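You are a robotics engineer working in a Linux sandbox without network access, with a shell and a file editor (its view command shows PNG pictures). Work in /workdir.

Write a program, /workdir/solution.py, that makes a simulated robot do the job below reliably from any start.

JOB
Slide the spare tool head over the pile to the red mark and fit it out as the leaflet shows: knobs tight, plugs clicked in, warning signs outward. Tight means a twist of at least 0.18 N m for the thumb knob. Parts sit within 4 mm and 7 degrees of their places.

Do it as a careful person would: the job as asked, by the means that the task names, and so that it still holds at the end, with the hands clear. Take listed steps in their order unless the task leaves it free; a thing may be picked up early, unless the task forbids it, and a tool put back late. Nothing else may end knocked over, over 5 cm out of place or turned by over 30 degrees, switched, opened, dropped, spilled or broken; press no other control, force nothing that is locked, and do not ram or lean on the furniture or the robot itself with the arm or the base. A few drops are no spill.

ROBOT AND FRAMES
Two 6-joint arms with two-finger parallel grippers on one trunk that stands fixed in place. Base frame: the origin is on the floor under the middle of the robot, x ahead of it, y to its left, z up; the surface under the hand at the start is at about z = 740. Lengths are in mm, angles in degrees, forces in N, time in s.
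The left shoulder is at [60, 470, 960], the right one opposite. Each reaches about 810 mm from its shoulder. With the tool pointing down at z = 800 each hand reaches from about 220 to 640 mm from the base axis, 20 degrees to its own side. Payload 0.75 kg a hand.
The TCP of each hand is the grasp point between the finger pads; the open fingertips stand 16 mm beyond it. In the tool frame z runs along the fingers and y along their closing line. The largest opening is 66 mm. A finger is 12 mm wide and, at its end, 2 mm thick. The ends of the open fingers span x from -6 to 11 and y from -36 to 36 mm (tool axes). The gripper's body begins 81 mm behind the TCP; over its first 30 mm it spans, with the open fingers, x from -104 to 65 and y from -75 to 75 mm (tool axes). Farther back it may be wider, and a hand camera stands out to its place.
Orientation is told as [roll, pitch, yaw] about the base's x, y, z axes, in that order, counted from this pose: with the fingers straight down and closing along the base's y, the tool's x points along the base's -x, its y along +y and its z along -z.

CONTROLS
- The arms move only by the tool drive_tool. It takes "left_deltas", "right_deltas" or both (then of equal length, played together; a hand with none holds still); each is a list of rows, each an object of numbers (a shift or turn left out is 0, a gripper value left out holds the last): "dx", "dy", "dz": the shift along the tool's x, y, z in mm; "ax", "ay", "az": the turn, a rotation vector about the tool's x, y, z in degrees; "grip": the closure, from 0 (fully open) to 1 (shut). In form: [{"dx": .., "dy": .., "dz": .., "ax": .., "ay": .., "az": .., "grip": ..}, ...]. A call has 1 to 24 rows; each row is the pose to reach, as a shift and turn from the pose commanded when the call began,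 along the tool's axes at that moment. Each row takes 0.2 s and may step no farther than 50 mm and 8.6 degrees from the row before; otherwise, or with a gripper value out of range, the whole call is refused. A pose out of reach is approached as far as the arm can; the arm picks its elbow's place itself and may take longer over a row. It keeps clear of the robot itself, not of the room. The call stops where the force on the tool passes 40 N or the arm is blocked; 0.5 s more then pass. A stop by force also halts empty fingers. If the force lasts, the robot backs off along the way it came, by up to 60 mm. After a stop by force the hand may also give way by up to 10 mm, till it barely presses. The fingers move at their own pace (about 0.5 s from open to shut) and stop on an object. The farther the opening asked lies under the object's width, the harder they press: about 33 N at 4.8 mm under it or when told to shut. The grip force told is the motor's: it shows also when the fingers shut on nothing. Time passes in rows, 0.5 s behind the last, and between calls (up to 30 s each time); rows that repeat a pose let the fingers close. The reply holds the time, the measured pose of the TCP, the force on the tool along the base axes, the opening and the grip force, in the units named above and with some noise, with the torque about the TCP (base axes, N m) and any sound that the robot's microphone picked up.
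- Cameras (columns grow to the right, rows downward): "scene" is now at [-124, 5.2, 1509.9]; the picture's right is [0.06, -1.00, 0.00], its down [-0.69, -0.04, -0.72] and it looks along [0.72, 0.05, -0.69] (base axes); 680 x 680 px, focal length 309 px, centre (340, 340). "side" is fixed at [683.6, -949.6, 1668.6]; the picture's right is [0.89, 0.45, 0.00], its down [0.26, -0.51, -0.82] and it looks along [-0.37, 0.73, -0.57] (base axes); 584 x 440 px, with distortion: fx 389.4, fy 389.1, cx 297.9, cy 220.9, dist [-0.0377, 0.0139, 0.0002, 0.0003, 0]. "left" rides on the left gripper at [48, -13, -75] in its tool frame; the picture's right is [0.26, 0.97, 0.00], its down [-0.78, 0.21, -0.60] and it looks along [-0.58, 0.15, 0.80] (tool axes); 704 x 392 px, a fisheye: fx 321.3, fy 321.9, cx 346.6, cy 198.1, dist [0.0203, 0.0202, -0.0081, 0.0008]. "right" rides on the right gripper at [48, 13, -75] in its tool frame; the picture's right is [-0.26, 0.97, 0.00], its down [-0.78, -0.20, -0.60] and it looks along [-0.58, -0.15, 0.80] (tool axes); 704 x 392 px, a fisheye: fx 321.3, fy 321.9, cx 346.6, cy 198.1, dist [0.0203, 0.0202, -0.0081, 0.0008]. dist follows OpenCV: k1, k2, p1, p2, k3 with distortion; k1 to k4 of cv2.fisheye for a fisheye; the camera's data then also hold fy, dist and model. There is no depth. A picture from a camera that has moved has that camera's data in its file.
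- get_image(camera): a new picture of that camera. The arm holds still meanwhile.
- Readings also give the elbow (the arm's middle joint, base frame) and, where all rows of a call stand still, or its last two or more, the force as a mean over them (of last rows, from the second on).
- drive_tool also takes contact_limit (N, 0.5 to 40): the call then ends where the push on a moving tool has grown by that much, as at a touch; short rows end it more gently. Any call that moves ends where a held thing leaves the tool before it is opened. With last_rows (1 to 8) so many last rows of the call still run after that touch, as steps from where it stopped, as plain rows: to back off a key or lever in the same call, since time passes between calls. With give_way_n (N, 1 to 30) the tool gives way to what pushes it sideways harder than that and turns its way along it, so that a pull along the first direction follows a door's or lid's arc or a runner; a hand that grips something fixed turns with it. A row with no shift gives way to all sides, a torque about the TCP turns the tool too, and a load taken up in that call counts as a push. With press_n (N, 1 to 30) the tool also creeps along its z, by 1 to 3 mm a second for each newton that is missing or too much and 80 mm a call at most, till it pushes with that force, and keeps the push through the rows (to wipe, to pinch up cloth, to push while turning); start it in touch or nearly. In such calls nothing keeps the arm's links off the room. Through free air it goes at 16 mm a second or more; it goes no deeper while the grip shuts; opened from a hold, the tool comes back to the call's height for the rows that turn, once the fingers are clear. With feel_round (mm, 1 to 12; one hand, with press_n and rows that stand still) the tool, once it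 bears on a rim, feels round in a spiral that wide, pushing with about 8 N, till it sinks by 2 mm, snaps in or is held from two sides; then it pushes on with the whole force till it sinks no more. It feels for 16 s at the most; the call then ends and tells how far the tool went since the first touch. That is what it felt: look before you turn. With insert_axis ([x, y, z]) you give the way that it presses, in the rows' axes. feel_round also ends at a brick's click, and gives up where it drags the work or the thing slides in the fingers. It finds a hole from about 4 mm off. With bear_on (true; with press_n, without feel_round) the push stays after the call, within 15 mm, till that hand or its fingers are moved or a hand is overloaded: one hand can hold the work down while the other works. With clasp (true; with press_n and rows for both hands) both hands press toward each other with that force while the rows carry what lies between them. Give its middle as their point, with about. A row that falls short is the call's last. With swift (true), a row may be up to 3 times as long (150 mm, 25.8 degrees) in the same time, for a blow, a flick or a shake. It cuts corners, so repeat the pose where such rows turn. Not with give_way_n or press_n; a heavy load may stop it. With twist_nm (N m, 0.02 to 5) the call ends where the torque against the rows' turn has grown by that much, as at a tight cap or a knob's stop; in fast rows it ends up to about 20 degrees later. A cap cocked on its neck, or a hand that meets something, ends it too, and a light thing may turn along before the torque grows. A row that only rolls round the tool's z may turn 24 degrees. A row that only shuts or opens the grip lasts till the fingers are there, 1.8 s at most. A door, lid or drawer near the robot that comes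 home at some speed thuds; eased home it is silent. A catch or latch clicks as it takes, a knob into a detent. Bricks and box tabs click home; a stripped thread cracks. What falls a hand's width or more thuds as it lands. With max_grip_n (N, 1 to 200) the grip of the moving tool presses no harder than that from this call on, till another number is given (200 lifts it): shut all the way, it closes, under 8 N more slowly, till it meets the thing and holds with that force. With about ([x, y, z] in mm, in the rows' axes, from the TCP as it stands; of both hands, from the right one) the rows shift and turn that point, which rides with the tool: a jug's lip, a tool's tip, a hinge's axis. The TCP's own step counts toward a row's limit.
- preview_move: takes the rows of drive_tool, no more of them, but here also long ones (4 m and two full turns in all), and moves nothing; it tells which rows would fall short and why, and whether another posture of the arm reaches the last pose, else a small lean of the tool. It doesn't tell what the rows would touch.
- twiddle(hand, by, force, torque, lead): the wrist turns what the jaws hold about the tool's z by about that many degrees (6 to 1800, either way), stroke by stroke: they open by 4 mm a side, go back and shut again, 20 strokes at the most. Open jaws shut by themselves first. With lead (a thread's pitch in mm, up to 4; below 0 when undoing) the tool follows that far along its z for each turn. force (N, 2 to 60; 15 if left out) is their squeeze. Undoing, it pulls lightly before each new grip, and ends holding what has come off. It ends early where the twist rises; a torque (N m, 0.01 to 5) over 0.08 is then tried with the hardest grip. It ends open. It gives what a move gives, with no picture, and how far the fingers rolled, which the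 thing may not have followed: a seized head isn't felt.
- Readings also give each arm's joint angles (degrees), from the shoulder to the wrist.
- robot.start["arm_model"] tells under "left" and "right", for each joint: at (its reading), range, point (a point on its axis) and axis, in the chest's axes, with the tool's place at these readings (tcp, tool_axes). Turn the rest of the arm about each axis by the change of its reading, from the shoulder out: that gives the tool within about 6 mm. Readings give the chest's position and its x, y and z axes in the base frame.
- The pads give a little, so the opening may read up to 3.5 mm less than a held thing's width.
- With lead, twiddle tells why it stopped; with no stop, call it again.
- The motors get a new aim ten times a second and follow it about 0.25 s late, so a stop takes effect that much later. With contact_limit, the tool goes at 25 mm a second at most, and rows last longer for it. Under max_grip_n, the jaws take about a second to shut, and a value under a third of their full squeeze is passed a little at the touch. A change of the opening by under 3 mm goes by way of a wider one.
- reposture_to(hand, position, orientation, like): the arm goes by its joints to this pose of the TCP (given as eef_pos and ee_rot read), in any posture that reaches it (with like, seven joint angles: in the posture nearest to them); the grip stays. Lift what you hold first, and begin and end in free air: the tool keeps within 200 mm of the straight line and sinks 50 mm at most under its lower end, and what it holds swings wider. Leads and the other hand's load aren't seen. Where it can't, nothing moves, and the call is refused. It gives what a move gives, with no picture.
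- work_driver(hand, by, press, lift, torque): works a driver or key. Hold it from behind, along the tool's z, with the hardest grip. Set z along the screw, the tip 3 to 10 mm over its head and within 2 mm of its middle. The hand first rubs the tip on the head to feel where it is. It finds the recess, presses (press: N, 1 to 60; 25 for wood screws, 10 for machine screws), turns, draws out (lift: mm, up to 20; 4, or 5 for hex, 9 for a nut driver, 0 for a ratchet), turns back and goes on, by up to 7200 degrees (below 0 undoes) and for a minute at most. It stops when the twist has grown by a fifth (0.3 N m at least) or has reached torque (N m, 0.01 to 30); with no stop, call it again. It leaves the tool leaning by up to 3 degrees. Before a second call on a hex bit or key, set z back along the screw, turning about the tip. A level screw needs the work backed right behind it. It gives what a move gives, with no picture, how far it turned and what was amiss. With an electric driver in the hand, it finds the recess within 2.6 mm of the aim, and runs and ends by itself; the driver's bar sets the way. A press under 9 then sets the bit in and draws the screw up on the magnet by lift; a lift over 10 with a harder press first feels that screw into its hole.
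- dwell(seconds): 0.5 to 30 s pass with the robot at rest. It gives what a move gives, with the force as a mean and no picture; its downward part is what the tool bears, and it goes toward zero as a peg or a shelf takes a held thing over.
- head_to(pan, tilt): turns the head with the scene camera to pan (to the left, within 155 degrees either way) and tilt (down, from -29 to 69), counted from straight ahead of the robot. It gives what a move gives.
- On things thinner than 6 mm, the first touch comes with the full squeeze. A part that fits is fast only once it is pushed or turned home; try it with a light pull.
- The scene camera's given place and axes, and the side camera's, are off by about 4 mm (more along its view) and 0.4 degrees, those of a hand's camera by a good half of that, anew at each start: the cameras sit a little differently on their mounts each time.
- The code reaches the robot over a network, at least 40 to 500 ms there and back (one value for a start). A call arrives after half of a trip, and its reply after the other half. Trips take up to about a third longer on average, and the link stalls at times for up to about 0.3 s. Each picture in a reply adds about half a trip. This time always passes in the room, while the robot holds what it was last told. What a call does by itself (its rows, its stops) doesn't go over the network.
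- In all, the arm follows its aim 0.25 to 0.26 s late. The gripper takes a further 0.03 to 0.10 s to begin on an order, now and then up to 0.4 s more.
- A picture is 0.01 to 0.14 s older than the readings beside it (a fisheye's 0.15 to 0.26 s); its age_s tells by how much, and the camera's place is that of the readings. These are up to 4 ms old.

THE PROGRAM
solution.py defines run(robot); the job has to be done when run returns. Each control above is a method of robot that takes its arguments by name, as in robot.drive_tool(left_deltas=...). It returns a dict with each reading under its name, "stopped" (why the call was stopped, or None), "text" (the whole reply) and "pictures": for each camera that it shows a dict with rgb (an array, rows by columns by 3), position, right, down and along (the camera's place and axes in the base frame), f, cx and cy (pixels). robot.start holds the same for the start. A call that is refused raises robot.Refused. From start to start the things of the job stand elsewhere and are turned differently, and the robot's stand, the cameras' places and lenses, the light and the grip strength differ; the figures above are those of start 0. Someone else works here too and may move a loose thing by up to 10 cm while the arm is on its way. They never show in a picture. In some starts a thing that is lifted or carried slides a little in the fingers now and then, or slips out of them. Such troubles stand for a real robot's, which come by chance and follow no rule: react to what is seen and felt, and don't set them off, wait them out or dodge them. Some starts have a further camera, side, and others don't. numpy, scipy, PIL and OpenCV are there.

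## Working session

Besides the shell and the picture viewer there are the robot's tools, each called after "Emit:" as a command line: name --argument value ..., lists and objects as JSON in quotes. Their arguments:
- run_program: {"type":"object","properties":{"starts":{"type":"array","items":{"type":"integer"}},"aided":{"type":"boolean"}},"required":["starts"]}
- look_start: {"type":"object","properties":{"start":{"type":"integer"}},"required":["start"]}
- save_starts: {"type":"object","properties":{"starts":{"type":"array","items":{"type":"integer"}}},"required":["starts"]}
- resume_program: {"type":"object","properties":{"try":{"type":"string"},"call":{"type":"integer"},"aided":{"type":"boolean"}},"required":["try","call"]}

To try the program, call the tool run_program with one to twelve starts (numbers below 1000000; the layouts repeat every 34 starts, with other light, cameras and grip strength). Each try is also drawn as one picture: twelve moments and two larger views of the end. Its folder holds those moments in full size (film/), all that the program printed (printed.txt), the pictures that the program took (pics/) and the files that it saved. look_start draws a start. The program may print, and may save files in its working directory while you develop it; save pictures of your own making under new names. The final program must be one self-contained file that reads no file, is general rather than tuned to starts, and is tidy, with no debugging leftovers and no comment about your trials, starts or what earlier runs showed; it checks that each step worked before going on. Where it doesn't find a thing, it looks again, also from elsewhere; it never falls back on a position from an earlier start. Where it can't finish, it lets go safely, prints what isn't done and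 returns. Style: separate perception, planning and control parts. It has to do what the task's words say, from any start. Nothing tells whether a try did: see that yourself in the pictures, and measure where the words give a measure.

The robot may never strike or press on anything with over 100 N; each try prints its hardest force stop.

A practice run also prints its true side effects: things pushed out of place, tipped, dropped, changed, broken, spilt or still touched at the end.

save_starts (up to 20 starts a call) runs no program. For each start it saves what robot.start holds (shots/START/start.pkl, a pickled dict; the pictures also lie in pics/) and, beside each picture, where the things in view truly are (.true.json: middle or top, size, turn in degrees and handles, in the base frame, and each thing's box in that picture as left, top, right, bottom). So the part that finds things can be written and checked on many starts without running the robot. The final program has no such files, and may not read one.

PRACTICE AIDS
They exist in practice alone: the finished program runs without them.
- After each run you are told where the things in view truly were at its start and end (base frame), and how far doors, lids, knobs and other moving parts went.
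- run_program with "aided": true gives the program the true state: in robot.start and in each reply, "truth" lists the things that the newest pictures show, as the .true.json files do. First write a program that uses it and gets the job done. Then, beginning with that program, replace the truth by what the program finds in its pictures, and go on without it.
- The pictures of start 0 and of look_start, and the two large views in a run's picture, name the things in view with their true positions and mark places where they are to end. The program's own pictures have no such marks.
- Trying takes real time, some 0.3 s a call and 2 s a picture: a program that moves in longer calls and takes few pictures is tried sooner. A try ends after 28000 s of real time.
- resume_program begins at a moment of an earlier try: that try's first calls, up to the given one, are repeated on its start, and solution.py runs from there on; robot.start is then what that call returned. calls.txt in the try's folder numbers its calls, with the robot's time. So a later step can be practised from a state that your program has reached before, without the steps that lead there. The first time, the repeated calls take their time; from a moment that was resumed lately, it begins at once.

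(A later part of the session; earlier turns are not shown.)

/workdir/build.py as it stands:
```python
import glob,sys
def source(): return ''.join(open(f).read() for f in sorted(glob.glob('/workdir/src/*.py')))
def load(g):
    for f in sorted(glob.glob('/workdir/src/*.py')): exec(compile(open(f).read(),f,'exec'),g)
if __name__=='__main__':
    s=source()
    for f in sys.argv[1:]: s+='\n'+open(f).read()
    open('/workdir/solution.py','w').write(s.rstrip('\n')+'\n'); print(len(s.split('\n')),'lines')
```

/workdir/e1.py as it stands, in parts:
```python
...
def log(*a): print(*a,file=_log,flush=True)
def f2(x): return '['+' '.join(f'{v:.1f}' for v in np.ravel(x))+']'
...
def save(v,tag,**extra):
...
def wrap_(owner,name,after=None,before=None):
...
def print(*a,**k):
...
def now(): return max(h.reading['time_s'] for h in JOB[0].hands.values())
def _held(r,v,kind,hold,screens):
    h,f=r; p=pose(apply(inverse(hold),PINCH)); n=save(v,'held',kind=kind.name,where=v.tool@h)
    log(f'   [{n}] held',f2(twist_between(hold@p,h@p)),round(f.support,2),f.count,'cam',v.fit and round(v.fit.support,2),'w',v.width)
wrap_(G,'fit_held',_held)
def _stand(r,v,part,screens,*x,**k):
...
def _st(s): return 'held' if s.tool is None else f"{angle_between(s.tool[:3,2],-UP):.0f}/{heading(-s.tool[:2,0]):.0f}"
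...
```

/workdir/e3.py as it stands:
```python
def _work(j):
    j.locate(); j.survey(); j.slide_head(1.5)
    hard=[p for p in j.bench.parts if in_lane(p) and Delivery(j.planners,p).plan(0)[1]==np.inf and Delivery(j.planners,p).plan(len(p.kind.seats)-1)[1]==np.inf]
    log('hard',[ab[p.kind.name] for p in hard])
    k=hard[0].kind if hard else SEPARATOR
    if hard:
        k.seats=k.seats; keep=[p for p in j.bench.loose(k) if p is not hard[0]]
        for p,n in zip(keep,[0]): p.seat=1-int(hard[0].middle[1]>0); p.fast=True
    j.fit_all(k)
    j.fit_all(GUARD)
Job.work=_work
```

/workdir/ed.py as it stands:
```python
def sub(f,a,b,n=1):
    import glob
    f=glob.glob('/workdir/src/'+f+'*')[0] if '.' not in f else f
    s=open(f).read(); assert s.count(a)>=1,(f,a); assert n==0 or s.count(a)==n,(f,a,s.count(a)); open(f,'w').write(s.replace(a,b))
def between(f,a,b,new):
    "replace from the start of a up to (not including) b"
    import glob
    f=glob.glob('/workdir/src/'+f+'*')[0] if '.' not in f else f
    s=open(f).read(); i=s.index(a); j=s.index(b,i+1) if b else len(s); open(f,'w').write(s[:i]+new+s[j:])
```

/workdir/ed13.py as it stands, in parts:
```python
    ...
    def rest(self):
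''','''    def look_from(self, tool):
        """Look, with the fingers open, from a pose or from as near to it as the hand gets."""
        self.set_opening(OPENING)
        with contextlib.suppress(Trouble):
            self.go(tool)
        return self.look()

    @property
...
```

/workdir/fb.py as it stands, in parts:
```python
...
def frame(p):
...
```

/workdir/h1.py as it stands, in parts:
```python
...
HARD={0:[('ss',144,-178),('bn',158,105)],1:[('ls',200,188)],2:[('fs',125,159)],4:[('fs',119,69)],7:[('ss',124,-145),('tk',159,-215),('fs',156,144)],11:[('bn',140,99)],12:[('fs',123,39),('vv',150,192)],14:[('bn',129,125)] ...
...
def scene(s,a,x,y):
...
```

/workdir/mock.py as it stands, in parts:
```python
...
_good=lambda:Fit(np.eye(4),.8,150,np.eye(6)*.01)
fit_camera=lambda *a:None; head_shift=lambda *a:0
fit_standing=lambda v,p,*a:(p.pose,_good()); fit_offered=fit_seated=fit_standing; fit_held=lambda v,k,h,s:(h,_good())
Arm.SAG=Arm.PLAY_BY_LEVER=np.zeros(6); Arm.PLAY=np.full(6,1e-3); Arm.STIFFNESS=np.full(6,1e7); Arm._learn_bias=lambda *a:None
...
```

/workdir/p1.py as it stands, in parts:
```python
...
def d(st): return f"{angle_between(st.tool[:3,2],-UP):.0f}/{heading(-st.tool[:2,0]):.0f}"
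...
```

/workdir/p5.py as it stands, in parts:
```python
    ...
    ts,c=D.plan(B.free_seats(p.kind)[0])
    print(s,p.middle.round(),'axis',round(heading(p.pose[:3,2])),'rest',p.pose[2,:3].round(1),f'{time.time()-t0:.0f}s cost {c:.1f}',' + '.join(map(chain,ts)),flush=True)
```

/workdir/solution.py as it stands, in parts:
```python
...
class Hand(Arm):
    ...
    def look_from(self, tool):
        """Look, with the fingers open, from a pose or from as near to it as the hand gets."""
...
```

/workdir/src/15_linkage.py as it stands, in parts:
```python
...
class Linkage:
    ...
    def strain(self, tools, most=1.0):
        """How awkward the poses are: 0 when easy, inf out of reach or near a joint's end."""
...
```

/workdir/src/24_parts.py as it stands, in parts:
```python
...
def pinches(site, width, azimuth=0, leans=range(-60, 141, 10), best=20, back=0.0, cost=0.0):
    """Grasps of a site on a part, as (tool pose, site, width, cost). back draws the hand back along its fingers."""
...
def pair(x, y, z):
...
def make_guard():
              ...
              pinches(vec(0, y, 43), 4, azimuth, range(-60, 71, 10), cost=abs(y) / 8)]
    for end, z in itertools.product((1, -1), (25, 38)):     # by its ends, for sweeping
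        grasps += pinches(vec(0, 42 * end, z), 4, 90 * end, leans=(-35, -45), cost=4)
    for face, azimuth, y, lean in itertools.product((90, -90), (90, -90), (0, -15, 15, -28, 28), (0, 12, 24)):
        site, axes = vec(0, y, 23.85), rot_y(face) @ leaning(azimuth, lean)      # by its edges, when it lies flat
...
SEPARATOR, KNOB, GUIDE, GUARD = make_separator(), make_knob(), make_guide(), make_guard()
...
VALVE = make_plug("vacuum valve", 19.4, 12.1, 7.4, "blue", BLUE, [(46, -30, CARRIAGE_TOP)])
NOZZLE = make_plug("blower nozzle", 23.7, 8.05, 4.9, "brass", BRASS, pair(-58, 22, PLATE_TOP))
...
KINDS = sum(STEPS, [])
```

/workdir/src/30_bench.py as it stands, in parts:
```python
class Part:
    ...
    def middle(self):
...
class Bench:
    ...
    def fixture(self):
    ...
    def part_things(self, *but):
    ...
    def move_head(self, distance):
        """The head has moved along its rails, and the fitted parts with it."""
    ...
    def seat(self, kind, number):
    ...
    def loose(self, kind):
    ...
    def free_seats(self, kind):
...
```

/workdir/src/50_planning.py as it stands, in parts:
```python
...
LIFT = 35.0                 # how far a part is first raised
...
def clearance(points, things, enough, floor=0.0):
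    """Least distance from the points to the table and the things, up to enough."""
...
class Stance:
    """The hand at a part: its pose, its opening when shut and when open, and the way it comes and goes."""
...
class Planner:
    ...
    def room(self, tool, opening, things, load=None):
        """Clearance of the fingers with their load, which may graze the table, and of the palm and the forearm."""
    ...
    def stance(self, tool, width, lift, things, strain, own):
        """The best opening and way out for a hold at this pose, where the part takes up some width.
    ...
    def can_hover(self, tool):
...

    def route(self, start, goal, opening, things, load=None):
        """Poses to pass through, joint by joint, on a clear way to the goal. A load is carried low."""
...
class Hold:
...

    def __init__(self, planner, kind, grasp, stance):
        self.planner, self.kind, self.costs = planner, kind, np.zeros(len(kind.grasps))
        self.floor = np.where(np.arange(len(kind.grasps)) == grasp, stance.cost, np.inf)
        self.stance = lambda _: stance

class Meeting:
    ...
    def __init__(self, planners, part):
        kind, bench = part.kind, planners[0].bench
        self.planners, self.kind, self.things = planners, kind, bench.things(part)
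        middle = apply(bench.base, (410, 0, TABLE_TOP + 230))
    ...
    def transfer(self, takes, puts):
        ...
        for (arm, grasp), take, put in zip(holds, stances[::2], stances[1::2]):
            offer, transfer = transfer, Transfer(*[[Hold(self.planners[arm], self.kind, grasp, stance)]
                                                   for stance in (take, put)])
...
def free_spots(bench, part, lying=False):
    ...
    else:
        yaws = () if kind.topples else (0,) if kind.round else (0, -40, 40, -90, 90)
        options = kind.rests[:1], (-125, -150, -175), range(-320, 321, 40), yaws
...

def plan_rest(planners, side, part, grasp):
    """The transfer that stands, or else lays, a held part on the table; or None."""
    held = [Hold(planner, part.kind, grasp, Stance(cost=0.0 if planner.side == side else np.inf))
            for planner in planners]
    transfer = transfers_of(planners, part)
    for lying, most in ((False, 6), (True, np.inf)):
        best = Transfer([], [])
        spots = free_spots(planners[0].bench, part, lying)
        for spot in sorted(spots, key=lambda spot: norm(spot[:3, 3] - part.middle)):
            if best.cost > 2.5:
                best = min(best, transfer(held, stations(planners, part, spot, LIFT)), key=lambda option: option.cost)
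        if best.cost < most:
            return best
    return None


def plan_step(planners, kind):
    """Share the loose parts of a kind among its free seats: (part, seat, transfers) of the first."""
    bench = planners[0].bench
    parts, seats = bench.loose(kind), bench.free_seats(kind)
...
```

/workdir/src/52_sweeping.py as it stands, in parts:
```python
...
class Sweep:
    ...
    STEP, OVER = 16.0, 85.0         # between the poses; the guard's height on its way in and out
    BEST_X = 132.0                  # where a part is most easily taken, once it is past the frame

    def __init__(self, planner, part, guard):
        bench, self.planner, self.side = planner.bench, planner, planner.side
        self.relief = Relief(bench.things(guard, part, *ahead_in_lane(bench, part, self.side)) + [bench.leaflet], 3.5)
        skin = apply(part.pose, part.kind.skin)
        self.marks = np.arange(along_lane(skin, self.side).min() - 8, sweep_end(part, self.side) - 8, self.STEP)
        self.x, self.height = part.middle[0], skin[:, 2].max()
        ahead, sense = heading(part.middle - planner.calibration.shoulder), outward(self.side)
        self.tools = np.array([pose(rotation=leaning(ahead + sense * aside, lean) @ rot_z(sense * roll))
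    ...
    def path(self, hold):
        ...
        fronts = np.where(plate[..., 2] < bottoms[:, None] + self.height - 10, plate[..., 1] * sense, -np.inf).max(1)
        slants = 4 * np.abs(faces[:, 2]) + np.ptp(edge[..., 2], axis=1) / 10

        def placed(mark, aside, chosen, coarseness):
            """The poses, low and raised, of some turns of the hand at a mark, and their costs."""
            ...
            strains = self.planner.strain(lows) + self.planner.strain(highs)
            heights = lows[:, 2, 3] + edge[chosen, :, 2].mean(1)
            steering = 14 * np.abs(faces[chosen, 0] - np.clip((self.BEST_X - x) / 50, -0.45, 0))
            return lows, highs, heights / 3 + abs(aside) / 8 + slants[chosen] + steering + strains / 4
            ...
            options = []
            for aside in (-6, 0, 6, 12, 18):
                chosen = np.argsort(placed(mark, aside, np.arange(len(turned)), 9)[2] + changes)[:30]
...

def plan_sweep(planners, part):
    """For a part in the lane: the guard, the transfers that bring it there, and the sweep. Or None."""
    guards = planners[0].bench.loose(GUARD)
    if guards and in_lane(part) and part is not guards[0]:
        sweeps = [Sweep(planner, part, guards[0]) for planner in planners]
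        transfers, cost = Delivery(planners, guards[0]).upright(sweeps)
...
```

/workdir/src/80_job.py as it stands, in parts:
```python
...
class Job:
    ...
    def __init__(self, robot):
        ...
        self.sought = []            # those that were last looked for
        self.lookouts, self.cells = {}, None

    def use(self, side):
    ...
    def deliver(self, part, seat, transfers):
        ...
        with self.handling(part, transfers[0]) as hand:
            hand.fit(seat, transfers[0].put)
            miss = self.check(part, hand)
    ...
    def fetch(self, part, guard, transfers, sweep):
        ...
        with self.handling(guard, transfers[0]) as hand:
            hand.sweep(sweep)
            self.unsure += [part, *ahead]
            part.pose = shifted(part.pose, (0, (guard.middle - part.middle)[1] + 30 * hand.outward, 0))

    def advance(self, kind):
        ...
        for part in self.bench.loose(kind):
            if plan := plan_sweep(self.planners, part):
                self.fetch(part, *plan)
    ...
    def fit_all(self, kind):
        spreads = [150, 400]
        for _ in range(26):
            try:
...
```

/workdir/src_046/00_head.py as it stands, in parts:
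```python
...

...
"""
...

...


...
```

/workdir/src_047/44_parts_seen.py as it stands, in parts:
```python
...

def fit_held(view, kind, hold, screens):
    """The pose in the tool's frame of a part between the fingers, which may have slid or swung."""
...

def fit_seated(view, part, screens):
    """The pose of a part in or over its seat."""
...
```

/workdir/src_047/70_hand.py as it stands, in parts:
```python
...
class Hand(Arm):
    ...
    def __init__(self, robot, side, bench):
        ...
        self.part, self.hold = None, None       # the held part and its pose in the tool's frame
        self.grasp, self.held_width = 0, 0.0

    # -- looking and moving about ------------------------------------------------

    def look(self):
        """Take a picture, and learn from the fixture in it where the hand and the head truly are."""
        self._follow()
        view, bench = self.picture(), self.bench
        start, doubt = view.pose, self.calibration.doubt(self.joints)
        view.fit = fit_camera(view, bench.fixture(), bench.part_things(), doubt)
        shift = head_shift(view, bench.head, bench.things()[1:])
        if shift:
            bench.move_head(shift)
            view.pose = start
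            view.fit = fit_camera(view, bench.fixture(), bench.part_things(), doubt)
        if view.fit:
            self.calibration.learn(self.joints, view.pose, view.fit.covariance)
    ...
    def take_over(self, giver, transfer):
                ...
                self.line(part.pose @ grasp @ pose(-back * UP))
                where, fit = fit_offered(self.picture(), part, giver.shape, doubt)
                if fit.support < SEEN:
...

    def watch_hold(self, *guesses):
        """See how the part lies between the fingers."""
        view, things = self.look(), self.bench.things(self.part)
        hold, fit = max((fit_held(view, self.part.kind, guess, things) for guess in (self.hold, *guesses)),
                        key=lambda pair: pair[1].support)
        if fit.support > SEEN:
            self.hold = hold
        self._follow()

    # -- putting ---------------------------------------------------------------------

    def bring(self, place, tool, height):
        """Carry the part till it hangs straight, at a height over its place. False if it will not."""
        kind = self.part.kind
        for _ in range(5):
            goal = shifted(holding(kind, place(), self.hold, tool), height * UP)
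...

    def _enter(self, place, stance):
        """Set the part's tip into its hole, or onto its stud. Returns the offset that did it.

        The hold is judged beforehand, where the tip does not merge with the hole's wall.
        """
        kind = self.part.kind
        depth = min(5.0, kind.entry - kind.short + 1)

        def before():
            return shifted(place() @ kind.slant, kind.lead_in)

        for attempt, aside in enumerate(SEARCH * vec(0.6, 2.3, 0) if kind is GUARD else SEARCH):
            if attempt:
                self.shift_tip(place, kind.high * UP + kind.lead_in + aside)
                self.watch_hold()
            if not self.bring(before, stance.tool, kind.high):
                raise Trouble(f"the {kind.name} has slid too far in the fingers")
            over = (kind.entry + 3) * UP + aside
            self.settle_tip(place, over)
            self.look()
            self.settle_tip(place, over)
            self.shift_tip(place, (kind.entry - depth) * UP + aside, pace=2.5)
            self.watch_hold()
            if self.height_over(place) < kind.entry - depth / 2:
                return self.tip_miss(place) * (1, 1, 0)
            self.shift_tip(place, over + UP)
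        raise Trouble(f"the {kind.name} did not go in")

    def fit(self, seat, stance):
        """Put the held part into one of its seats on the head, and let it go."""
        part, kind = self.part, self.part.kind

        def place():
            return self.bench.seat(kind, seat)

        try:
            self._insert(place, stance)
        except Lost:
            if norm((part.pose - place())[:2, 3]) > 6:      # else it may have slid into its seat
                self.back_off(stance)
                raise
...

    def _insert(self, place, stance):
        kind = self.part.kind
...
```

```bash
cd /workdir; cp -r src src_049; cat > ed16.py <<'E'
from ed import *
between('44','def fit_held(','def fit_seated(','''ALONG_PADS = vec(1, 0, 1, 0, 1, 0)      # the tool's twists by which a part slides or swings between the fingers


def fit_held(view, tool, body, hold, screens, free=1.0):
    """The pose in a tool's frame of a body between its fingers. free marks the twists to be fitted, if not all."""
    axes = np.kron(np.eye(2), tool[:3, :3]) * free
    freedom = axes @ np.diag([2, 0.5, 2, 2, 5, 2])
    for slide, swing in ((3, 3), (7, 9)):
        trials = twist_grid((1.2 * axes[:, 0], slide), (1.5 * axes[:, 2], slide), (3 * axes[:, 4], swing))
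        where, fit = fit_thing(view, (body, tool @ hold), screens + view.fingers(), freedom, apply(tool, PINCH),
                               np.unique(trials, axis=0))
        if fit.support > 0.5:
            break
    return inverse(tool) @ where, fit


def fit_offered(view, part, tool, screens, doubt):
    """The pose of a part that the other hand holds out: within doubt mm of where it is believed, or else swung."""
    shifts, swing = np.eye(6)[:3], np.r_[0, 0, 0, tool[:3, 1]]
    fits = []
    for axes in ([(doubt / 3 * step, 4) for step in shifts], [(2.5 * step, 4) for step in shifts] + [(4 * swing, 5)]):
        if not fits or fits[0][1].support < 0.55:
            fits.append(fit_thing(view, part.thing, screens + view.fingers(), np.diag([doubt] * 3 + [2.0] * 3),
                                  part.middle, twist_grid(*axes)))
    return fits[-1] if fits[-1][1].support > fits[0][1].support + 0.15 else fits[0]


''')
sub('70','''        self.grasp, self.held_width = 0, 0.0

    # -- looking''','''        self.grasp, self.held_width = 0, 0.0
        self.witness = None                     # the other hand, while its camera watches the held part

    # -- looking''')
sub('70','''    def look(self):
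        """Take a picture, and learn from the fixture in it where the hand and the head truly are."""
        self._follow()
        view, bench = self.picture(), self.bench
        start, doubt = view.pose, self.calibration.doubt(self.joints)
        view.fit = fit_camera(view, bench.fixture(), bench.part_things(), doubt)
        shift = head_shift(view, bench.head, bench.things()[1:])
        if shift:
            bench.move_head(shift)
            view.pose = start
            view.fit = fit_camera(view, bench.fixture(), bench.part_things(), doubt)
''','''    def look(self, screens=()):
        """Take a picture, and learn from the fixture in it where the hand and the head truly are."""
        self._follow()
        view, bench = self.picture(), self.bench
        start, doubt = view.pose, self.calibration.doubt(self.joints)
        view.fit = fit_camera(view, bench.fixture(), [*bench.part_things(), *screens], doubt)
        shift = head_shift(view, bench.head, [*bench.things()[1:], *screens])
        if shift:
            bench.move_head(shift)
            view.pose = start
            view.fit = fit_camera(view, bench.fixture(), [*bench.part_things(), *screens], doubt)
''')
sub('70','''    def look_from(self, tool):
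        """Look, with the fingers open, from a pose or from as near to it as the hand gets."""
        self.set_opening(OPENING)
        with contextlib.suppress(Trouble):
            self.go(tool)
        return self.look()
''','''    def look_from(self, tool, obstacles=()):
        """Look, with the fingers open, from a pose or from as near to it as the hand gets."""
        self.set_opening(OPENING)
        with contextlib.suppress(Trouble):
            self.go(tool, obstacles)
        return self.look(obstacles)
''')
sub('70','fit_offered(self.picture(), part, giver.shape, doubt)','fit_offered(self.picture(), part, giver.tool, giver.shape, doubt)')
between('70','    def watch_hold(self','    # -- putting','''    def watch_hold(self, *guesses):
        """See how the part lies between the fingers. A witness sees best how it has slid and swung."""
        view, kind, things, free = self.look(), self.part.kind, self.bench.things(self.part), 1.0
        if self.witness:
            hold, fit = fit_held(self.witness.look(self.shape), view.tool, kind.body, self.hold,
                                 things + self.shape, ALONG_PADS)
            if fit.support > SEEN:
                self.hold, free = hold, 1 - ALONG_PADS
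        hold, fit = max((fit_held(view, view.tool, kind.held_body, guess, things, free)
                         for guess in (self.hold, *guesses)), key=lambda pair: pair[1].support)
        if fit.support > SEEN:
            self.hold = hold
        self._follow()

''')
between('70','    def _enter(self','    def _insert(self','''    def _enter(self, place, stance):
        """Set the part's tip into its hole, or onto its stud. Returns the offset that did it.

        The hold is judged beforehand, where the tip does not merge with the hole's wall.
        Each try allows for the way that the tip has strayed in those before.
        """
        kind, strays = self.part.kind, []
        depth = min(5.0, kind.entry - kind.short + 1)

        def before():
            return shifted(place() @ kind.slant, kind.lead_in)

        for aside in SEARCH * (0.6 if kind is GUARD else 1.0):
            if strays:
                aside = aside - np.sum(strays, 0) / (len(strays) + 1)
                self.shift_tip(place, kind.high * UP + kind.lead_in + aside)
                self.watch_hold()
            if not self.bring(before, stance.tool, kind.high):
                raise Trouble(f"the {kind.name} has slid too far in the fingers")
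            over = (kind.entry + 3) * UP + aside
            self.settle_tip(place, over)
            self.look()
            self.settle_tip(place, over)
            for _ in range(2):
                self.shift_tip(place, (kind.entry - depth) * UP + aside, pace=2.5)
                self.watch_hold()
                if not kind.entry - depth / 2 < self.height_over(place) < kind.entry - 0.8:
                    break
            if self.height_over(place) < kind.entry - depth / 2:
                return self.tip_miss(place) * (1, 1, 0)
            strays.append(self.tip_miss(place) * (1, 1, 0) - aside)
            self.shift_tip(place, over + UP)
        raise Trouble(f"the {kind.name} did not go in")

    @contextlib.contextmanager
    def _witnessed(self, place, stance, other):
        """The camera sees a held guard edge-on. So the other hand's watches it from the front, if there is room."""
        if self.part.kind is GUARD:
            self.bring(place, stance.tool, GUARD.high)
            tool = other.planner.vantage(apply(place(), GUARD.middle), self.shape)
            if tool is not None and norm(self.tip_miss(place)) < 50:
                self.witness = other
                other.look_from(tool, self.shape)
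                self.watch_hold()
        try:
            yield
        finally:
            self.witness = None
            other.park(self.shape)

    def fit(self, seat, stance, other):
        """Put the held part into one of its seats on the head, and let it go."""
        part, kind = self.part, self.part.kind

        def place():
            return self.bench.seat(kind, seat)

        try:
            with self._witnessed(place, stance, other):
                self._insert(place, stance)
        except Lost:
            if norm((part.pose - place())[:2, 3]) > 6:      # else it may have slid into its seat
                self.back_off(stance)
                raise
        self.back_off(stance)
        part.pose, part.seat, part.fast = shifted(place(), kind.bite * UP * (not self.clicked)), seat, self.clicked

''')
sub('80','hand.fit(seat, transfers[0].put)','hand.fit(seat, transfers[0].put, self.hands[SIDES[1 - SIDES.index(hand.side)]])')
sub('50','''    def route(self, start''','''    def vantage(self, target, obstacles):
        """A pose, well clear of some obstacles, in which the camera faces a point of the head; or None."""
        ahead = heading(target - self.calibration.shoulder)
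        skin = np.vstack([finger_skins(OPENING), PALM_SKINS[self.side]])
        for distance, aside, lean in itertools.product((230, 270, 310), (12, 25, 40), (30, 20)):
            tool = self.gaze(target, -ahead - outward(self.side) * aside, lean, distance)
            if self.can_hover(tool) and clearance(apply(tool, skin), obstacles, 50.0) >= 50:
                return tool
        return None

    def route(self, start''')
sub('50','''    def __init__(self, planner, kind, grasp, stance):
        self.planner, self.kind, self.costs = planner, kind, np.zeros(len(kind.grasps))
        self.floor = np.where(np.arange(len(kind.grasps)) == grasp, stance.cost, np.inf)
''','''    def __init__(self, planner, part, grasp, stance):
        self.planner, self.kind, self.costs = planner, part.kind, 2 * part.mishaps[planner.side]
        self.floor = np.where(np.arange(len(self.costs)) == grasp, stance.cost, np.inf)
''')
sub('50','self.planners, self.kind, self.things = planners, kind, bench.things(part)','self.planners, self.part, self.kind, self.things = planners, part, kind, bench.things(part)')
sub('50','[[Hold(self.planners[arm], self.kind, grasp, stance)]','[[Hold(self.planners[arm], self.part, grasp, stance)]')
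sub('50','yaws = () if kind.topples else (0,) if kind.round else (0, -40, 40, -90, 90)','yaws = (0,) if kind.round else (0, -40, 40, -90, 90)')
between('50','def plan_rest(','def plan_step(','''def plan_rest(planners, side, part, grasp):
    """The transfer that stands, or else lays, a held part on the table; or None.

    A part that topples is stood only as a last resort. After some mishaps no part is passed on any more.
    """
    held = [Hold(planner, part, grasp, Stance(cost=0.0 if planner.side == side else np.inf)) for planner in planners]
    transfer = transfers_of(planners, part) if part.mishaps[side][grasp] < 4 else Transfer
    for lying, most in [(False, 6 + held[SIDES.index(side)].costs[grasp])] * (not part.kind.topples) + [(True, np.inf), (False, np.inf)]:
        best = Transfer([], [])
        spots = free_spots(planners[0].bench, part, lying)
        for spot in sorted(spots, key=lambda spot: norm(spot[:3, 3] - part.middle)):
            if best.cost > 2.5:
                best = min(best, transfer(held, stations(planners, part, spot, LIFT)), key=lambda option: option.cost)
        if best.cost < most:
            return best
    return None


''')
sub('50','''    held = [Hold(planner, part, grasp, Stance(cost=0.0 if planner.side == side else np.inf)) for planner in planners]
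''','''    held = [Hold(planner, part, grasp, Stance(cost=0.0 if planner.side == side else np.inf)) for planner in planners]
    held[SIDES.index(side)].costs[grasp] = 0
''')
sub('50','[(False, 6 + held[SIDES.index(side)].costs[grasp])] * (not part.kind.topples) + [(True, np.inf), (False, np.inf)]:','((False, 6), (True, np.inf), (False, np.inf))[part.kind.topples:]:')
E
python ed16.py; grep -n "SIDES\b.*=" src/00_head.py src/10_geometry.py src/20_models.py; grep -n "Hold(" src/*; grep -n "kind.topples\|\.topples" src/*
```

```text
src/20_models.py:7:SIDES = ("left", "right")
src/50_planning.py:293:            offer, transfer = transfer, Transfer(*[[Hold(self.planners[arm], self.part, grasp, stance)]
src/50_planning.py:388:    held = [Hold(planner, part, grasp, Stance(cost=0.0 if planner.side == side else np.inf)) for planner in planners]
src/24_parts.py:25:        self.topples = relay == np.inf      # it is passed from hand to hand instead, or laid flat
src/46_search.py:193:        for rest in kind.rests[::-1] if kind.topples and self.lost else kind.rests[1:] if lying else kind.rests[:1]:
src/46_search.py:195:            spots = (spot for spot in self.spots(kind, height, fallen and kind.topples) if vacant([spot], known))
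src/50_planning.py:301:    passes = part.kind.topples or part.kind is SEPARATOR and not part.upright
src/50_planning.py:391:    for lying, most in ((False, 6), (True, np.inf), (False, np.inf))[part.kind.topples:]:
src/70_hand.py:145:            flat = part.kind.topples and self._lowest(transfer.take.tool) < 4.0
```

```bash
cd /workdir; python - <<'E'
from ed import *
sub('70','''        finally:
            self.witness = None
            other.park(self.shape)
''','''        finally:
            if self.witness:
                self.witness = None
                other.park(self.shape)
''')
E
cat h1.py | head -40; cat > z7.py <<'E'
from h1 import *
s=11; a,x,y=HARD[s][0]; B,P,org,p=scene(s,a,x,y)
for q in B.loose(NOZZLE)+B.loose(VALVE):
    if q is not p: n=B.free_seats(q.kind)[0]; q.pose=B.seat(q.kind,n); q.seat=n
def rep(tag):
    t0=time.time(); r=plan_sweep(P,p)
    if not r: print(tag,'none'); return
    g,ts,sw=r; t=ts[-1]; hold=inverse(GUARD.grasps[t.grasp]); wi,wo,c=sw.path(hold)
    out=[]
    for T in wo[:7]:
        e=apply(T@hold,[(0,-45*np.sign(inverse(hold)[1,3]),z) for z in (0,GUARD.height)]); e=e[np.argsort(e[:,0])]
        out.append(f"y{e[:,1].mean():.0f}:x{e[0,0]:.0f}..{e[1,0]:.0f} z{e[0,2]:.0f}..{e[1,2]:.0f}")
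    print(tag,p.middle.round(),t.side,t.grasp,round(c,1),round(t.cost,1),f'{time.time()-t0:.0f}s',' | '.join(out))
rep('stand')
for c in ((124,129),(118,128),(107,134)):
    w=pose(rotation=rot_z(120))@NOZZLE.rests[1]; p.pose=shifted(w,(c[0]-apply(w,NOZZLE.middle)[0],c[1]-apply(w,NOZZLE.middle)[1],0)); rep('lying')
E
python z7.py
```

```text
from p1 import *
from scipy.optimize import minimize
HARD={0:[('ss',144,-178),('bn',158,105)],1:[('ls',200,188)],2:[('fs',125,159)],4:[('fs',119,69)],7:[('ss',124,-145),('tk',159,-215),('fs',156,144)],11:[('bn',140,99)],12:[('fs',123,39),('vv',150,192)],14:[('bn',129,125)],16:[('ss',13,-234)],17:[('ss',159,-310)],19:[('ss',122,-196)]}
LF=pickle.load(open('/workdir/leaflets.pkl','rb'))
def true_leaflet(s,org): return LF.get(s,pose((195,-100,0),rot_z(-3)))
def scene(s,a,x,y):
    B,P,org=setup(s); B.head=pose((0,-40,0)); B.leaflet=LEAFLET,true_leaflet(s,org)
    p=min((p for p in B.parts if ab[p.kind.name]==a),key=lambda p:norm(p.pose[:2,3]-(x,y)))
    for step in STEPS:
        if p.kind in step: break
        for k in step:
            for q in B.loose(k): n=B.free_seats(k)[0]; q.pose=B.seat(k,n); q.seat=n
    return B,P,org,p
if __name__=='__main__':
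  for s,L in HARD.items():
    for a,x,y in L:
        B,P,org,p=scene(s,a,x,y)
        print(s,a,org[:2],p.pose[:3,3],'yaw',round(heading(p.pose[:3,0])),'D',[round(norm((p.middle-q.calibration.shoulder)[:2])) for q in P],'az',[round(heading(p.middle-q.calibration.shoulder)) for q in P],'leaflet',B.leaflet[1][:2,3],round(heading(B.leaflet[1][:3,0])))
stand [140.  99.  23.] left 140 14.1 33.8 23s y76:x116..164 z24..24 | y92:x116..163 z20..15 | y108:x115..163 z21..16 | y127:x115..162 z17..13 | y143:x113..160 z18..14 | y159:x117..165 z15..11 | y172:x110..157 z14..5
lying [124. 129.   8.] left 140 12.4 32.1 23s y95:x106..154 z21..17 | y111:x113..160 z17..13 | y127:x108..155 z19..15 | y144:x109..156 z14..6 | y160:x109..156 z14..6 | y176:x104..151 z17..8 | y192:x105..152 z17..8
lying [118. 128.   8.] left 140 13.3 32.9 24s y94:x106..154 z21..17 | y110:x113..161 z17..13 | y126:x108..155 z19..15 | y143:x109..156 z14..6 | y159:x110..157 z14..6 | y175:x104..151 z17..8 | y191:x99..146 z13..3
lying [107. 134.   8.] left 142 17.1 37.7 24s y99:x103..147 z21..11 | y117:x106..153 z20..12 | y133:x107..154 z20..12 | y149:x108..155 z20..12 | y166:x103..149 z19..6 | y182:x104..150 z16..4 | y196:x92..139 z12..3
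```

```bash
cd /workdir; python - <<'E'
from ed import *
sub('52','''        self.x, self.height = part.middle[0], skin[:, 2].max()
''','''        self.height = skin[:, 2].max()
        self.x = skin[skin[:, 2] > self.height - 3, 0].mean()
''')
sub('52','''        slants = 4 * np.abs(faces[:, 2]) + np.ptp(edge[..., 2], axis=1) / 10
''','''        slants = 4 * np.abs(faces[:, 2]) + np.ptp(edge[..., 2], axis=1) / 10
        slopes = (np.diff(edge[..., 2]) / np.diff(edge[..., 0]))[:, 0]
''')
sub('52','''            heights = lows[:, 2, 3] + edge[chosen, :, 2].mean(1)
''','''            heights = lows[:, 2, 3] + edge[chosen, :, 2].mean(1) - aside * slopes[chosen]      # at the part
            heights += 2 * (heights - self.LOW).clip(0) * (mark > self.marks[0])
''')
sub('52','''    BEST_X = 132.0 ''','''    LOW = 10.0                      # the guard may pass over a fallen part if it is higher than this
    BEST_X = 132.0 ''')
sub('52','for aside in (-6, 0, 6, 12, 18):','for aside in (-12, -6, 0, 6, 12, 18):')
E
cat > z8.py <<'E'
from h1 import *
s=11; a,x,y=HARD[s][0]; B,P,org,p=scene(s,a,x,y)
for q in B.loose(NOZZLE)+B.loose(VALVE):
    if q is not p: n=B.free_seats(q.kind)[0]; q.pose=B.seat(q.kind,n); q.seat=n
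c=(118,128); w=pose(rotation=rot_z(120))@NOZZLE.rests[1]; p.pose=shifted(w,(c[0]-apply(w,NOZZLE.middle)[0],c[1]-apply(w,NOZZLE.middle)[1],0))
sw=Sweep(P[0],p,B.loose(GUARD)[0]); print(sw.x,sw.marks)
for z in (10,25,38,44):
  for lean in (-25,-35,-45,-55,-65):
    T=pinches(vec(0,42,z),4,90,leans=(lean,))[0][0]; hold=inverse(T); wi,wo,c=sw.path(hold); out=[]
    for T in wo[:5]:
        e=apply(T@hold,[(0,-45*np.sign(inverse(hold)[1,3]),z_) for z_ in (0,GUARD.height)]); e=e[np.argsort(e[:,0])]
        out.append(f"y{e[:,1].mean():.0f}:x{e[0,0]:.0f}..{e[1,0]:.0f} z{e[0,2]:.0f}..{e[1,2]:.0f}")
    print(z,lean,round(c,1),' | '.join(out),d(Stance(wo[1])),wo[1][:3,3].round(),round(float(P[0].strain(wo[1])),1))
E
python z8.py
```

```text
113.5442520918972 [117.51 133.51 149.51 165.51 181.51 197.51 213.51 229.51 245.51 261.51 277.51 293.51 309.51 325.51 341.51 357.51 373.51 389.51 405.51 421.51 437.51 453.51 469.51]
10 -25 22.3 y94:x108..155 z30..26 | y112:x104..149 z22..10 | y128:x105..151 z21..8 | y144:x107..153 z22..9 | y152:x108..153 z9..4 50/3 [161. 119. 101.] 4.4
10 -35 18.1 y94:x108..155 z18..18 | y110:x108..156 z18..18 | y126:x104..150 z13..3 | y140:x106..153 z9..5 | y156:x106..153 z9..5 55/-3 [143. 110. 111.] 2.1
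10 -45 14.6 y94:x108..155 z18..17 | y109:x107..155 z13..12 | y125:x109..156 z13..12 | y142:x110..158 z9..9 | y158:x111..159 z9..9 45/1 [144. 119. 105.] 3.4
10 -55 17.7 y90:x108..155 z18..23 | y104:x112..157 z12..18 | y124:x109..157 z8..6 | y141:x104..152 z6..4 | y157:x104..152 z6..4 45/-6 [140. 126. 107.] 2.1
10 -65 28.0 y88:x108..155 z45..53 | y104:x112..158 z13..21 | y126:x115..162 z10..15 | y142:x109..157 z4..7 | y158:x109..157 z4..7 50/9 [143. 159.  93.] 3.7
25 -25 20.3 y95:x108..155 z24..15 | y112:x103..149 z22..10 | y128:x104..150 z22..10 | y143:x105..151 z15..4 | y159:x106..151 z15..4 50/-3 [145. 111. 106.] 3.9
25 -35 17.3 y94:x108..155 z19..15 | y110:x103..150 z18..9 | y127:x104..151 z17..8 | y140:x105..152 z9..5 | y156:x105..153 z9..5 45/1 [140. 120. 105.] 2.4
25 -45 17.8 y93:x108..155 z19..19 | y109:x109..157 z17..17 | y125:x105..152 z15..10 | y141:x112..160 z11..6 | y158:x108..155 z9..4 45/1 [131. 120. 109.] 1.5
25 -55 19.8 y94:x108..155 z24..25 | y104:x108..154 z15..17 | y125:x106..154 z10..6 | y141:x106..154 z9..4 | y157:x106..154 z4..6 40/-7 [130. 126. 107.] 2.5
25 -65 29.0 y94:x108..155 z40..43 | y103:x109..154 z21..30 | y126:x113..161 z13..16 | y142:x113..161 z7..9 | y158:x107..155 z4..7 45/-3 [127. 149. 107.] 2.6
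38 -25 19.9 y95:x108..155 z26..17 | y113:x104..148 z21..5 | y129:x106..150 z21..5 | y136:x108..151 z11..5 | y152:x105..148 z11..5 45/1 [142. 122. 105.] 2.6
38 -35 20.6 y94:x108..155 z20..11 | y110:x110..156 z20..11 | y128:x106..152 z16..3 | y140:x106..154 z9..5 | y156:x107..154 z9..5 45/1 [134. 122. 109.] 1.6
38 -45 20.3 y94:x108..155 z28..28 | y108:x109..156 z19..13 | y127:x105..151 z16..4 | y140:x105..152 z9..4 | y155:x106..153 z6..4 40/3 [129. 129. 108.] 1.9
38 -55 26.0 y94:x108..155 z33..34 | y103:x109..154 z21..22 | y125:x112..160 z16..11 | y141:x113..160 z9..5 | y157:x107..154 z4..6 40/-6 [125. 137. 109.] 2.4
38 -65 34.8 y94:x108..155 z43..45 | y107:x108..155 z31..33 | y120:x111..157 z23..28 | y136:x109..156 z4..13 | y158:x112..160 z4..7 35/3 [117. 144. 118.] 3.3
44 -25 19.3 y97:x103..148 z22..6 | y113:x105..149 z21..5 | y129:x107..151 z20..3 | y139:x103..145 z12..4 | y157:x106..151 z12..4 45/1 [137. 123. 107.] 1.9
44 -35 18.6 y94:x108..155 z22..14 | y112:x105..150 z19..6 | y128:x107..152 z17..3 | y140:x107..155 z9..5 | y156:x108..155 z9..5 40/3 [134. 132. 105.] 2.3
44 -45 21.1 y94:x108..155 z31..31 | y105:x110..155 z17..11 | y126:x108..154 z13..4 | y140:x104..151 z9..4 | y155:x105..152 z6..4 40/-7 [127. 128. 107.] 2.0
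44 -55 27.8 y94:x108..155 z31..28 | y108:x107..154 z25..22 | y120:x110..156 z21..20 | y138:x114..161 z4..9 | y156:x103..151 z6..4 35/2 [119. 136. 114.] 2.7
44 -65 40.0 y93:x108..155 z40..39 | y107:x108..155 z37..39 | y123:x110..157 z33..36 | y136:x112..158 z4..15 | y158:x110..157 z4..7 35/3 [111. 144. 124.] 2.1
```

```bash
cd /workdir; python - <<'E'
from ed import *
sub('24','''    for end, z in itertools.product((1, -1), (25, 38)):     # by its ends, for sweeping
        grasps += pinches(vec(0, 42 * end, z), 4, 90 * end, leans=(-35, -45), cost=4)
''','''    for end, (z, *leans) in itertools.product((1, -1), ((10, -45, -55), (25, -35, -45), (38, -35))):
        grasps += pinches(vec(0, 42 * end, z), 4, 90 * end, leans, cost=4)      # by its ends, for sweeping
''')
sub('52','''    def __init__(self, planner, part, guard):''','''    def __init__(self, planner, part, guard, margin):''')
sub('52','''        self.relief = Relief(bench.things(guard, part, *ahead_in_lane(bench, part, self.side)) + [bench.leaflet], 3.5)
''','''        things = bench.things(guard, part, *ahead_in_lane(bench, part, self.side))
        self.relief = Relief(things + [bench.leaflet], margin)
''')
sub('52','''def plan_sweep(planners, part):
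    """For a part in the lane: the guard, the transfers that bring it there, and the sweep. Or None."""
''','''def plan_sweep(planners, part, earlier):
    """For a part in the lane: the guard, the transfers that bring it there, and the sweep. Or None.

    The more sweeps were made earlier, the closer this one keeps to the table and the frame.
    """
''')
sub('52','Sweep(planner, part, guards[0]) for','Sweep(planner, part, guards[0], max(1.0, 3.5 - earlier)) for')
sub('80','plan_sweep(self.planners, part):','plan_sweep(self.planners, part, self.sweeps):')
sub('80','''        self.lookouts, self.cells = {}, None
''','''        self.sweeps = 0             # how many were made for the kind of part in hand
        self.lookouts, self.cells = {}, None
''')
sub('80','''            hand.sweep(sweep)
''','''            hand.sweep(sweep)
            self.sweeps += 1
''')
sub('80','''        spreads = [150, 400]
''','''        spreads, self.sweeps = [150, 400], 0
''')
E
sed -i 's/plan_sweep(P,p)/plan_sweep(P,p,0)/' z7.py; python z7.py; cat z5.py | head -30
```

```text
stand [140.  99.  23.] left 143 14.8 34.3 34s y76:x116..164 z22..25 | y90:x116..163 z13..12 | y106:x118..165 z13..12 | y128:x120..167 z11..11 | y144:x127..174 z9..9 | y159:x122..170 z11..11 | y175:x120..168 z9..9
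lying [124. 129.   8.] left 140 13.1 32.3 34s y94:x114..161 z14..18 | y110:x103..151 z13..12 | y127:x105..153 z11..11 | y143:x112..159 z9..9 | y159:x112..160 z9..9 | y175:x107..155 z9..9 | y191:x102..149 z5..4
lying [118. 128.   8.] left 140 14.6 33.8 33s y94:x108..155 z18..17 | y109:x107..155 z13..12 | y125:x109..156 z13..12 | y142:x110..158 z9..9 | y158:x111..159 z9..9 | y174:x112..160 z9..9 | y190:x101..148 z5..4
lying [107. 134.   8.] left 142 24.3 44.0 35s y84:x104..137 z23..23 | y117:x110..154 z15..4 | y134:x106..151 z17..4 | y146:x106..153 z9..5 | y162:x106..153 z9..5 | y178:x106..154 z9..5 | y194:x95..142 z9..5
from h1 import *
s=11; a,x,y=HARD[s][0]; B,P,org,p=scene(s,a,x,y)
for q in B.loose(NOZZLE)+B.loose(VALVE):
    if q is not p: n=B.free_seats(q.kind)[0]; q.pose=B.seat(q.kind,n); q.seat=n
seat=B.free_seats(NOZZLE)[0]
for X,Y in ((123,456),(110,456),(123,480),(140,456),(160,456),(120,420),(150,420),(150,300),(150,240)):
    out=[]
    for yaw in range(0,360,30):
        w=pose(rotation=rot_z(yaw))@NOZZLE.rests[1]; c=apply(w,NOZZLE.middle); p.pose=shifted(w,(X-c[0],Y-c[1],0))
        D=Delivery(P,p); st=D.start[0]; take=min(st.stance(g).cost+st.costs[g] for g in range(len(st.floor)))
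        ts,cost=D.plan(seat) if take<np.inf and yaw%90==0 else ([],np.nan)
        out.append(f'{yaw}:{take:.0f}'+(f'/{cost:.0f}({len(ts)})' if cost==cost else ''))
    print(X,Y,' '.join(out),flush=True)
```

```bash
cd /workdir; python - <<'E'
s=open('e1.py').read()
a=s.index('def _held('); b=s.index("wrap_(G,'fit_held'")
s=s[:a]+'''def _held(r,v,tool,body,hold,screens,free=1.0):
    h,f=r; p=pose(apply(inverse(hold),PINCH)); kind=[k for k in KINDS if body in (k.body,k.held_body)][0]; n=save(v,'held',kind=kind.name,where=tool@h)
    log(f'   [{n}]','witness' if free is ALONG_PADS else 'held',f2(twist_between(hold@p,h@p)),round(f.support,2),f.count,'cam',v.fit and round(v.fit.support,2),'w',v.width,*(['toes',f2(apply(tool@h,kind.toes)-apply(JOB[0].bench.seat(kind,0),kind.toes))] if kind is GUARD and np.ndim(free) and free[1] else []))
'''+s[b:]
open('e1.py','w').write(s)
s=open('mock.py').read()
s=s.replace("fit_held=lambda v,k,h,s:(h,_good())","fit_held=lambda v,t,b,h,*s:(h,_good())")
open('mock.py','w').write(s)
E
cat > e7.py <<'E'
_ins=Hand._insert
def _insert7(h,place,stance):
    for i in range(4 if h.part.kind is GUARD else 1):
        if i: log('== sg 0',h.side,'1 g',h.grasp,'again',_st(stance),'cost 0 t',now()); h.shift_tip(place,GUARD.high*UP); h.watch_hold()
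        _ins(h,place,stance)
Hand._insert=_insert7
E
python build.py e1.py e3.py e7.py; (python mock.py 11 > m_a.txt 2>&1 &  python mock.py 9 > m_b.txt 2>&1; wait); cat m_a.txt m_b.txt; grep -c witness /tmp/mock_start11/log.txt /tmp/mock_start9/log.txt
```

```text
3243 lines
== slide left 50/-10 t 2.0
hard ['bn']
== ls F left 1 g 11 50/-50 50/-80 cost 5.0 t 10.0
== bn F left 1 g 10 40/6 40/-50 cost 1.4 t 25.0
== sg F left 1 g 143 45/45 45/10 cost 34.3 t 39.0
== sg F right 1 g 9 32/84 40/76 cost 34.3 t 39.0
== sweep 0 left 1 t 59.0
== sg F right 1 g 204 59/8 0/45 cost 11.6 t 80.0
== sg F left 1 g 143 held 46/-147 cost 11.6 t 80.0
== bn 1 left 1 g 30 30/8 30/-40 cost 2.7 t 101.0
== sg 0 left 1 g 81 50/-9 50/-90 cost 18.7 t 119.0
== sg 0 right 1 g 204 0/45 40/-51 cost 18.7 t 119.0
== sg 0 left 1 g 81 again 50/-90 cost 0 t 147.0
== sg 0 left 1 g 81 again 50/-90 cost 0 t 152.0
== sg 0 left 1 g 81 again 50/-90 cost 0 t 157.0
>>> Not done: 2 x sheet separator not fitted; 2 x thumb knob not fitted; 2 x lifting sucker not fitted; 2 x forwarding s
real time 121 robot 169.0 MB 252 cpu 127
Not done: 2 x sheet separator not fitted; 2 x thumb knob not fitted; 2 x lifting sucker not fitted; 2 x forwarding sucker not fitted; 1 x vacuum valve not fitted; 2 x rear guide not fitted.
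== slide left 40/-40 t 2.0
hard []
== ss 0 right 1 g 27 0/20 0/180 cost 2.8 t 10.0
== ss 1 right 1 g 11 50/79 50/-0 cost 6.0 t 24.0
== sg 0 right 1 g 8 20/90 20/90 cost 1.7 t 38.0
== sg 0 right 1 g 8 again 20/90 cost 0 t 52.0
== sg 0 right 1 g 8 again 20/90 cost 0 t 57.0
== sg 0 right 1 g 8 again 20/90 cost 0 t 62.0
>>> Not done: 2 x thumb knob not fitted; 2 x lifting sucker not fitted; 2 x forwarding sucker not fitted; 1 x vacuum val
real time 8 robot 74.0 MB 117 cpu 9
Not done: 2 x thumb knob not fitted; 2 x lifting sucker not fitted; 2 x forwarding sucker not fitted; 1 x vacuum valve not fitted; 2 x blower nozzle not fitted; 2 x rear guide not fitted.
/tmp/mock_start11/log.txt:12
/tmp/mock_start9/log.txt:12
```

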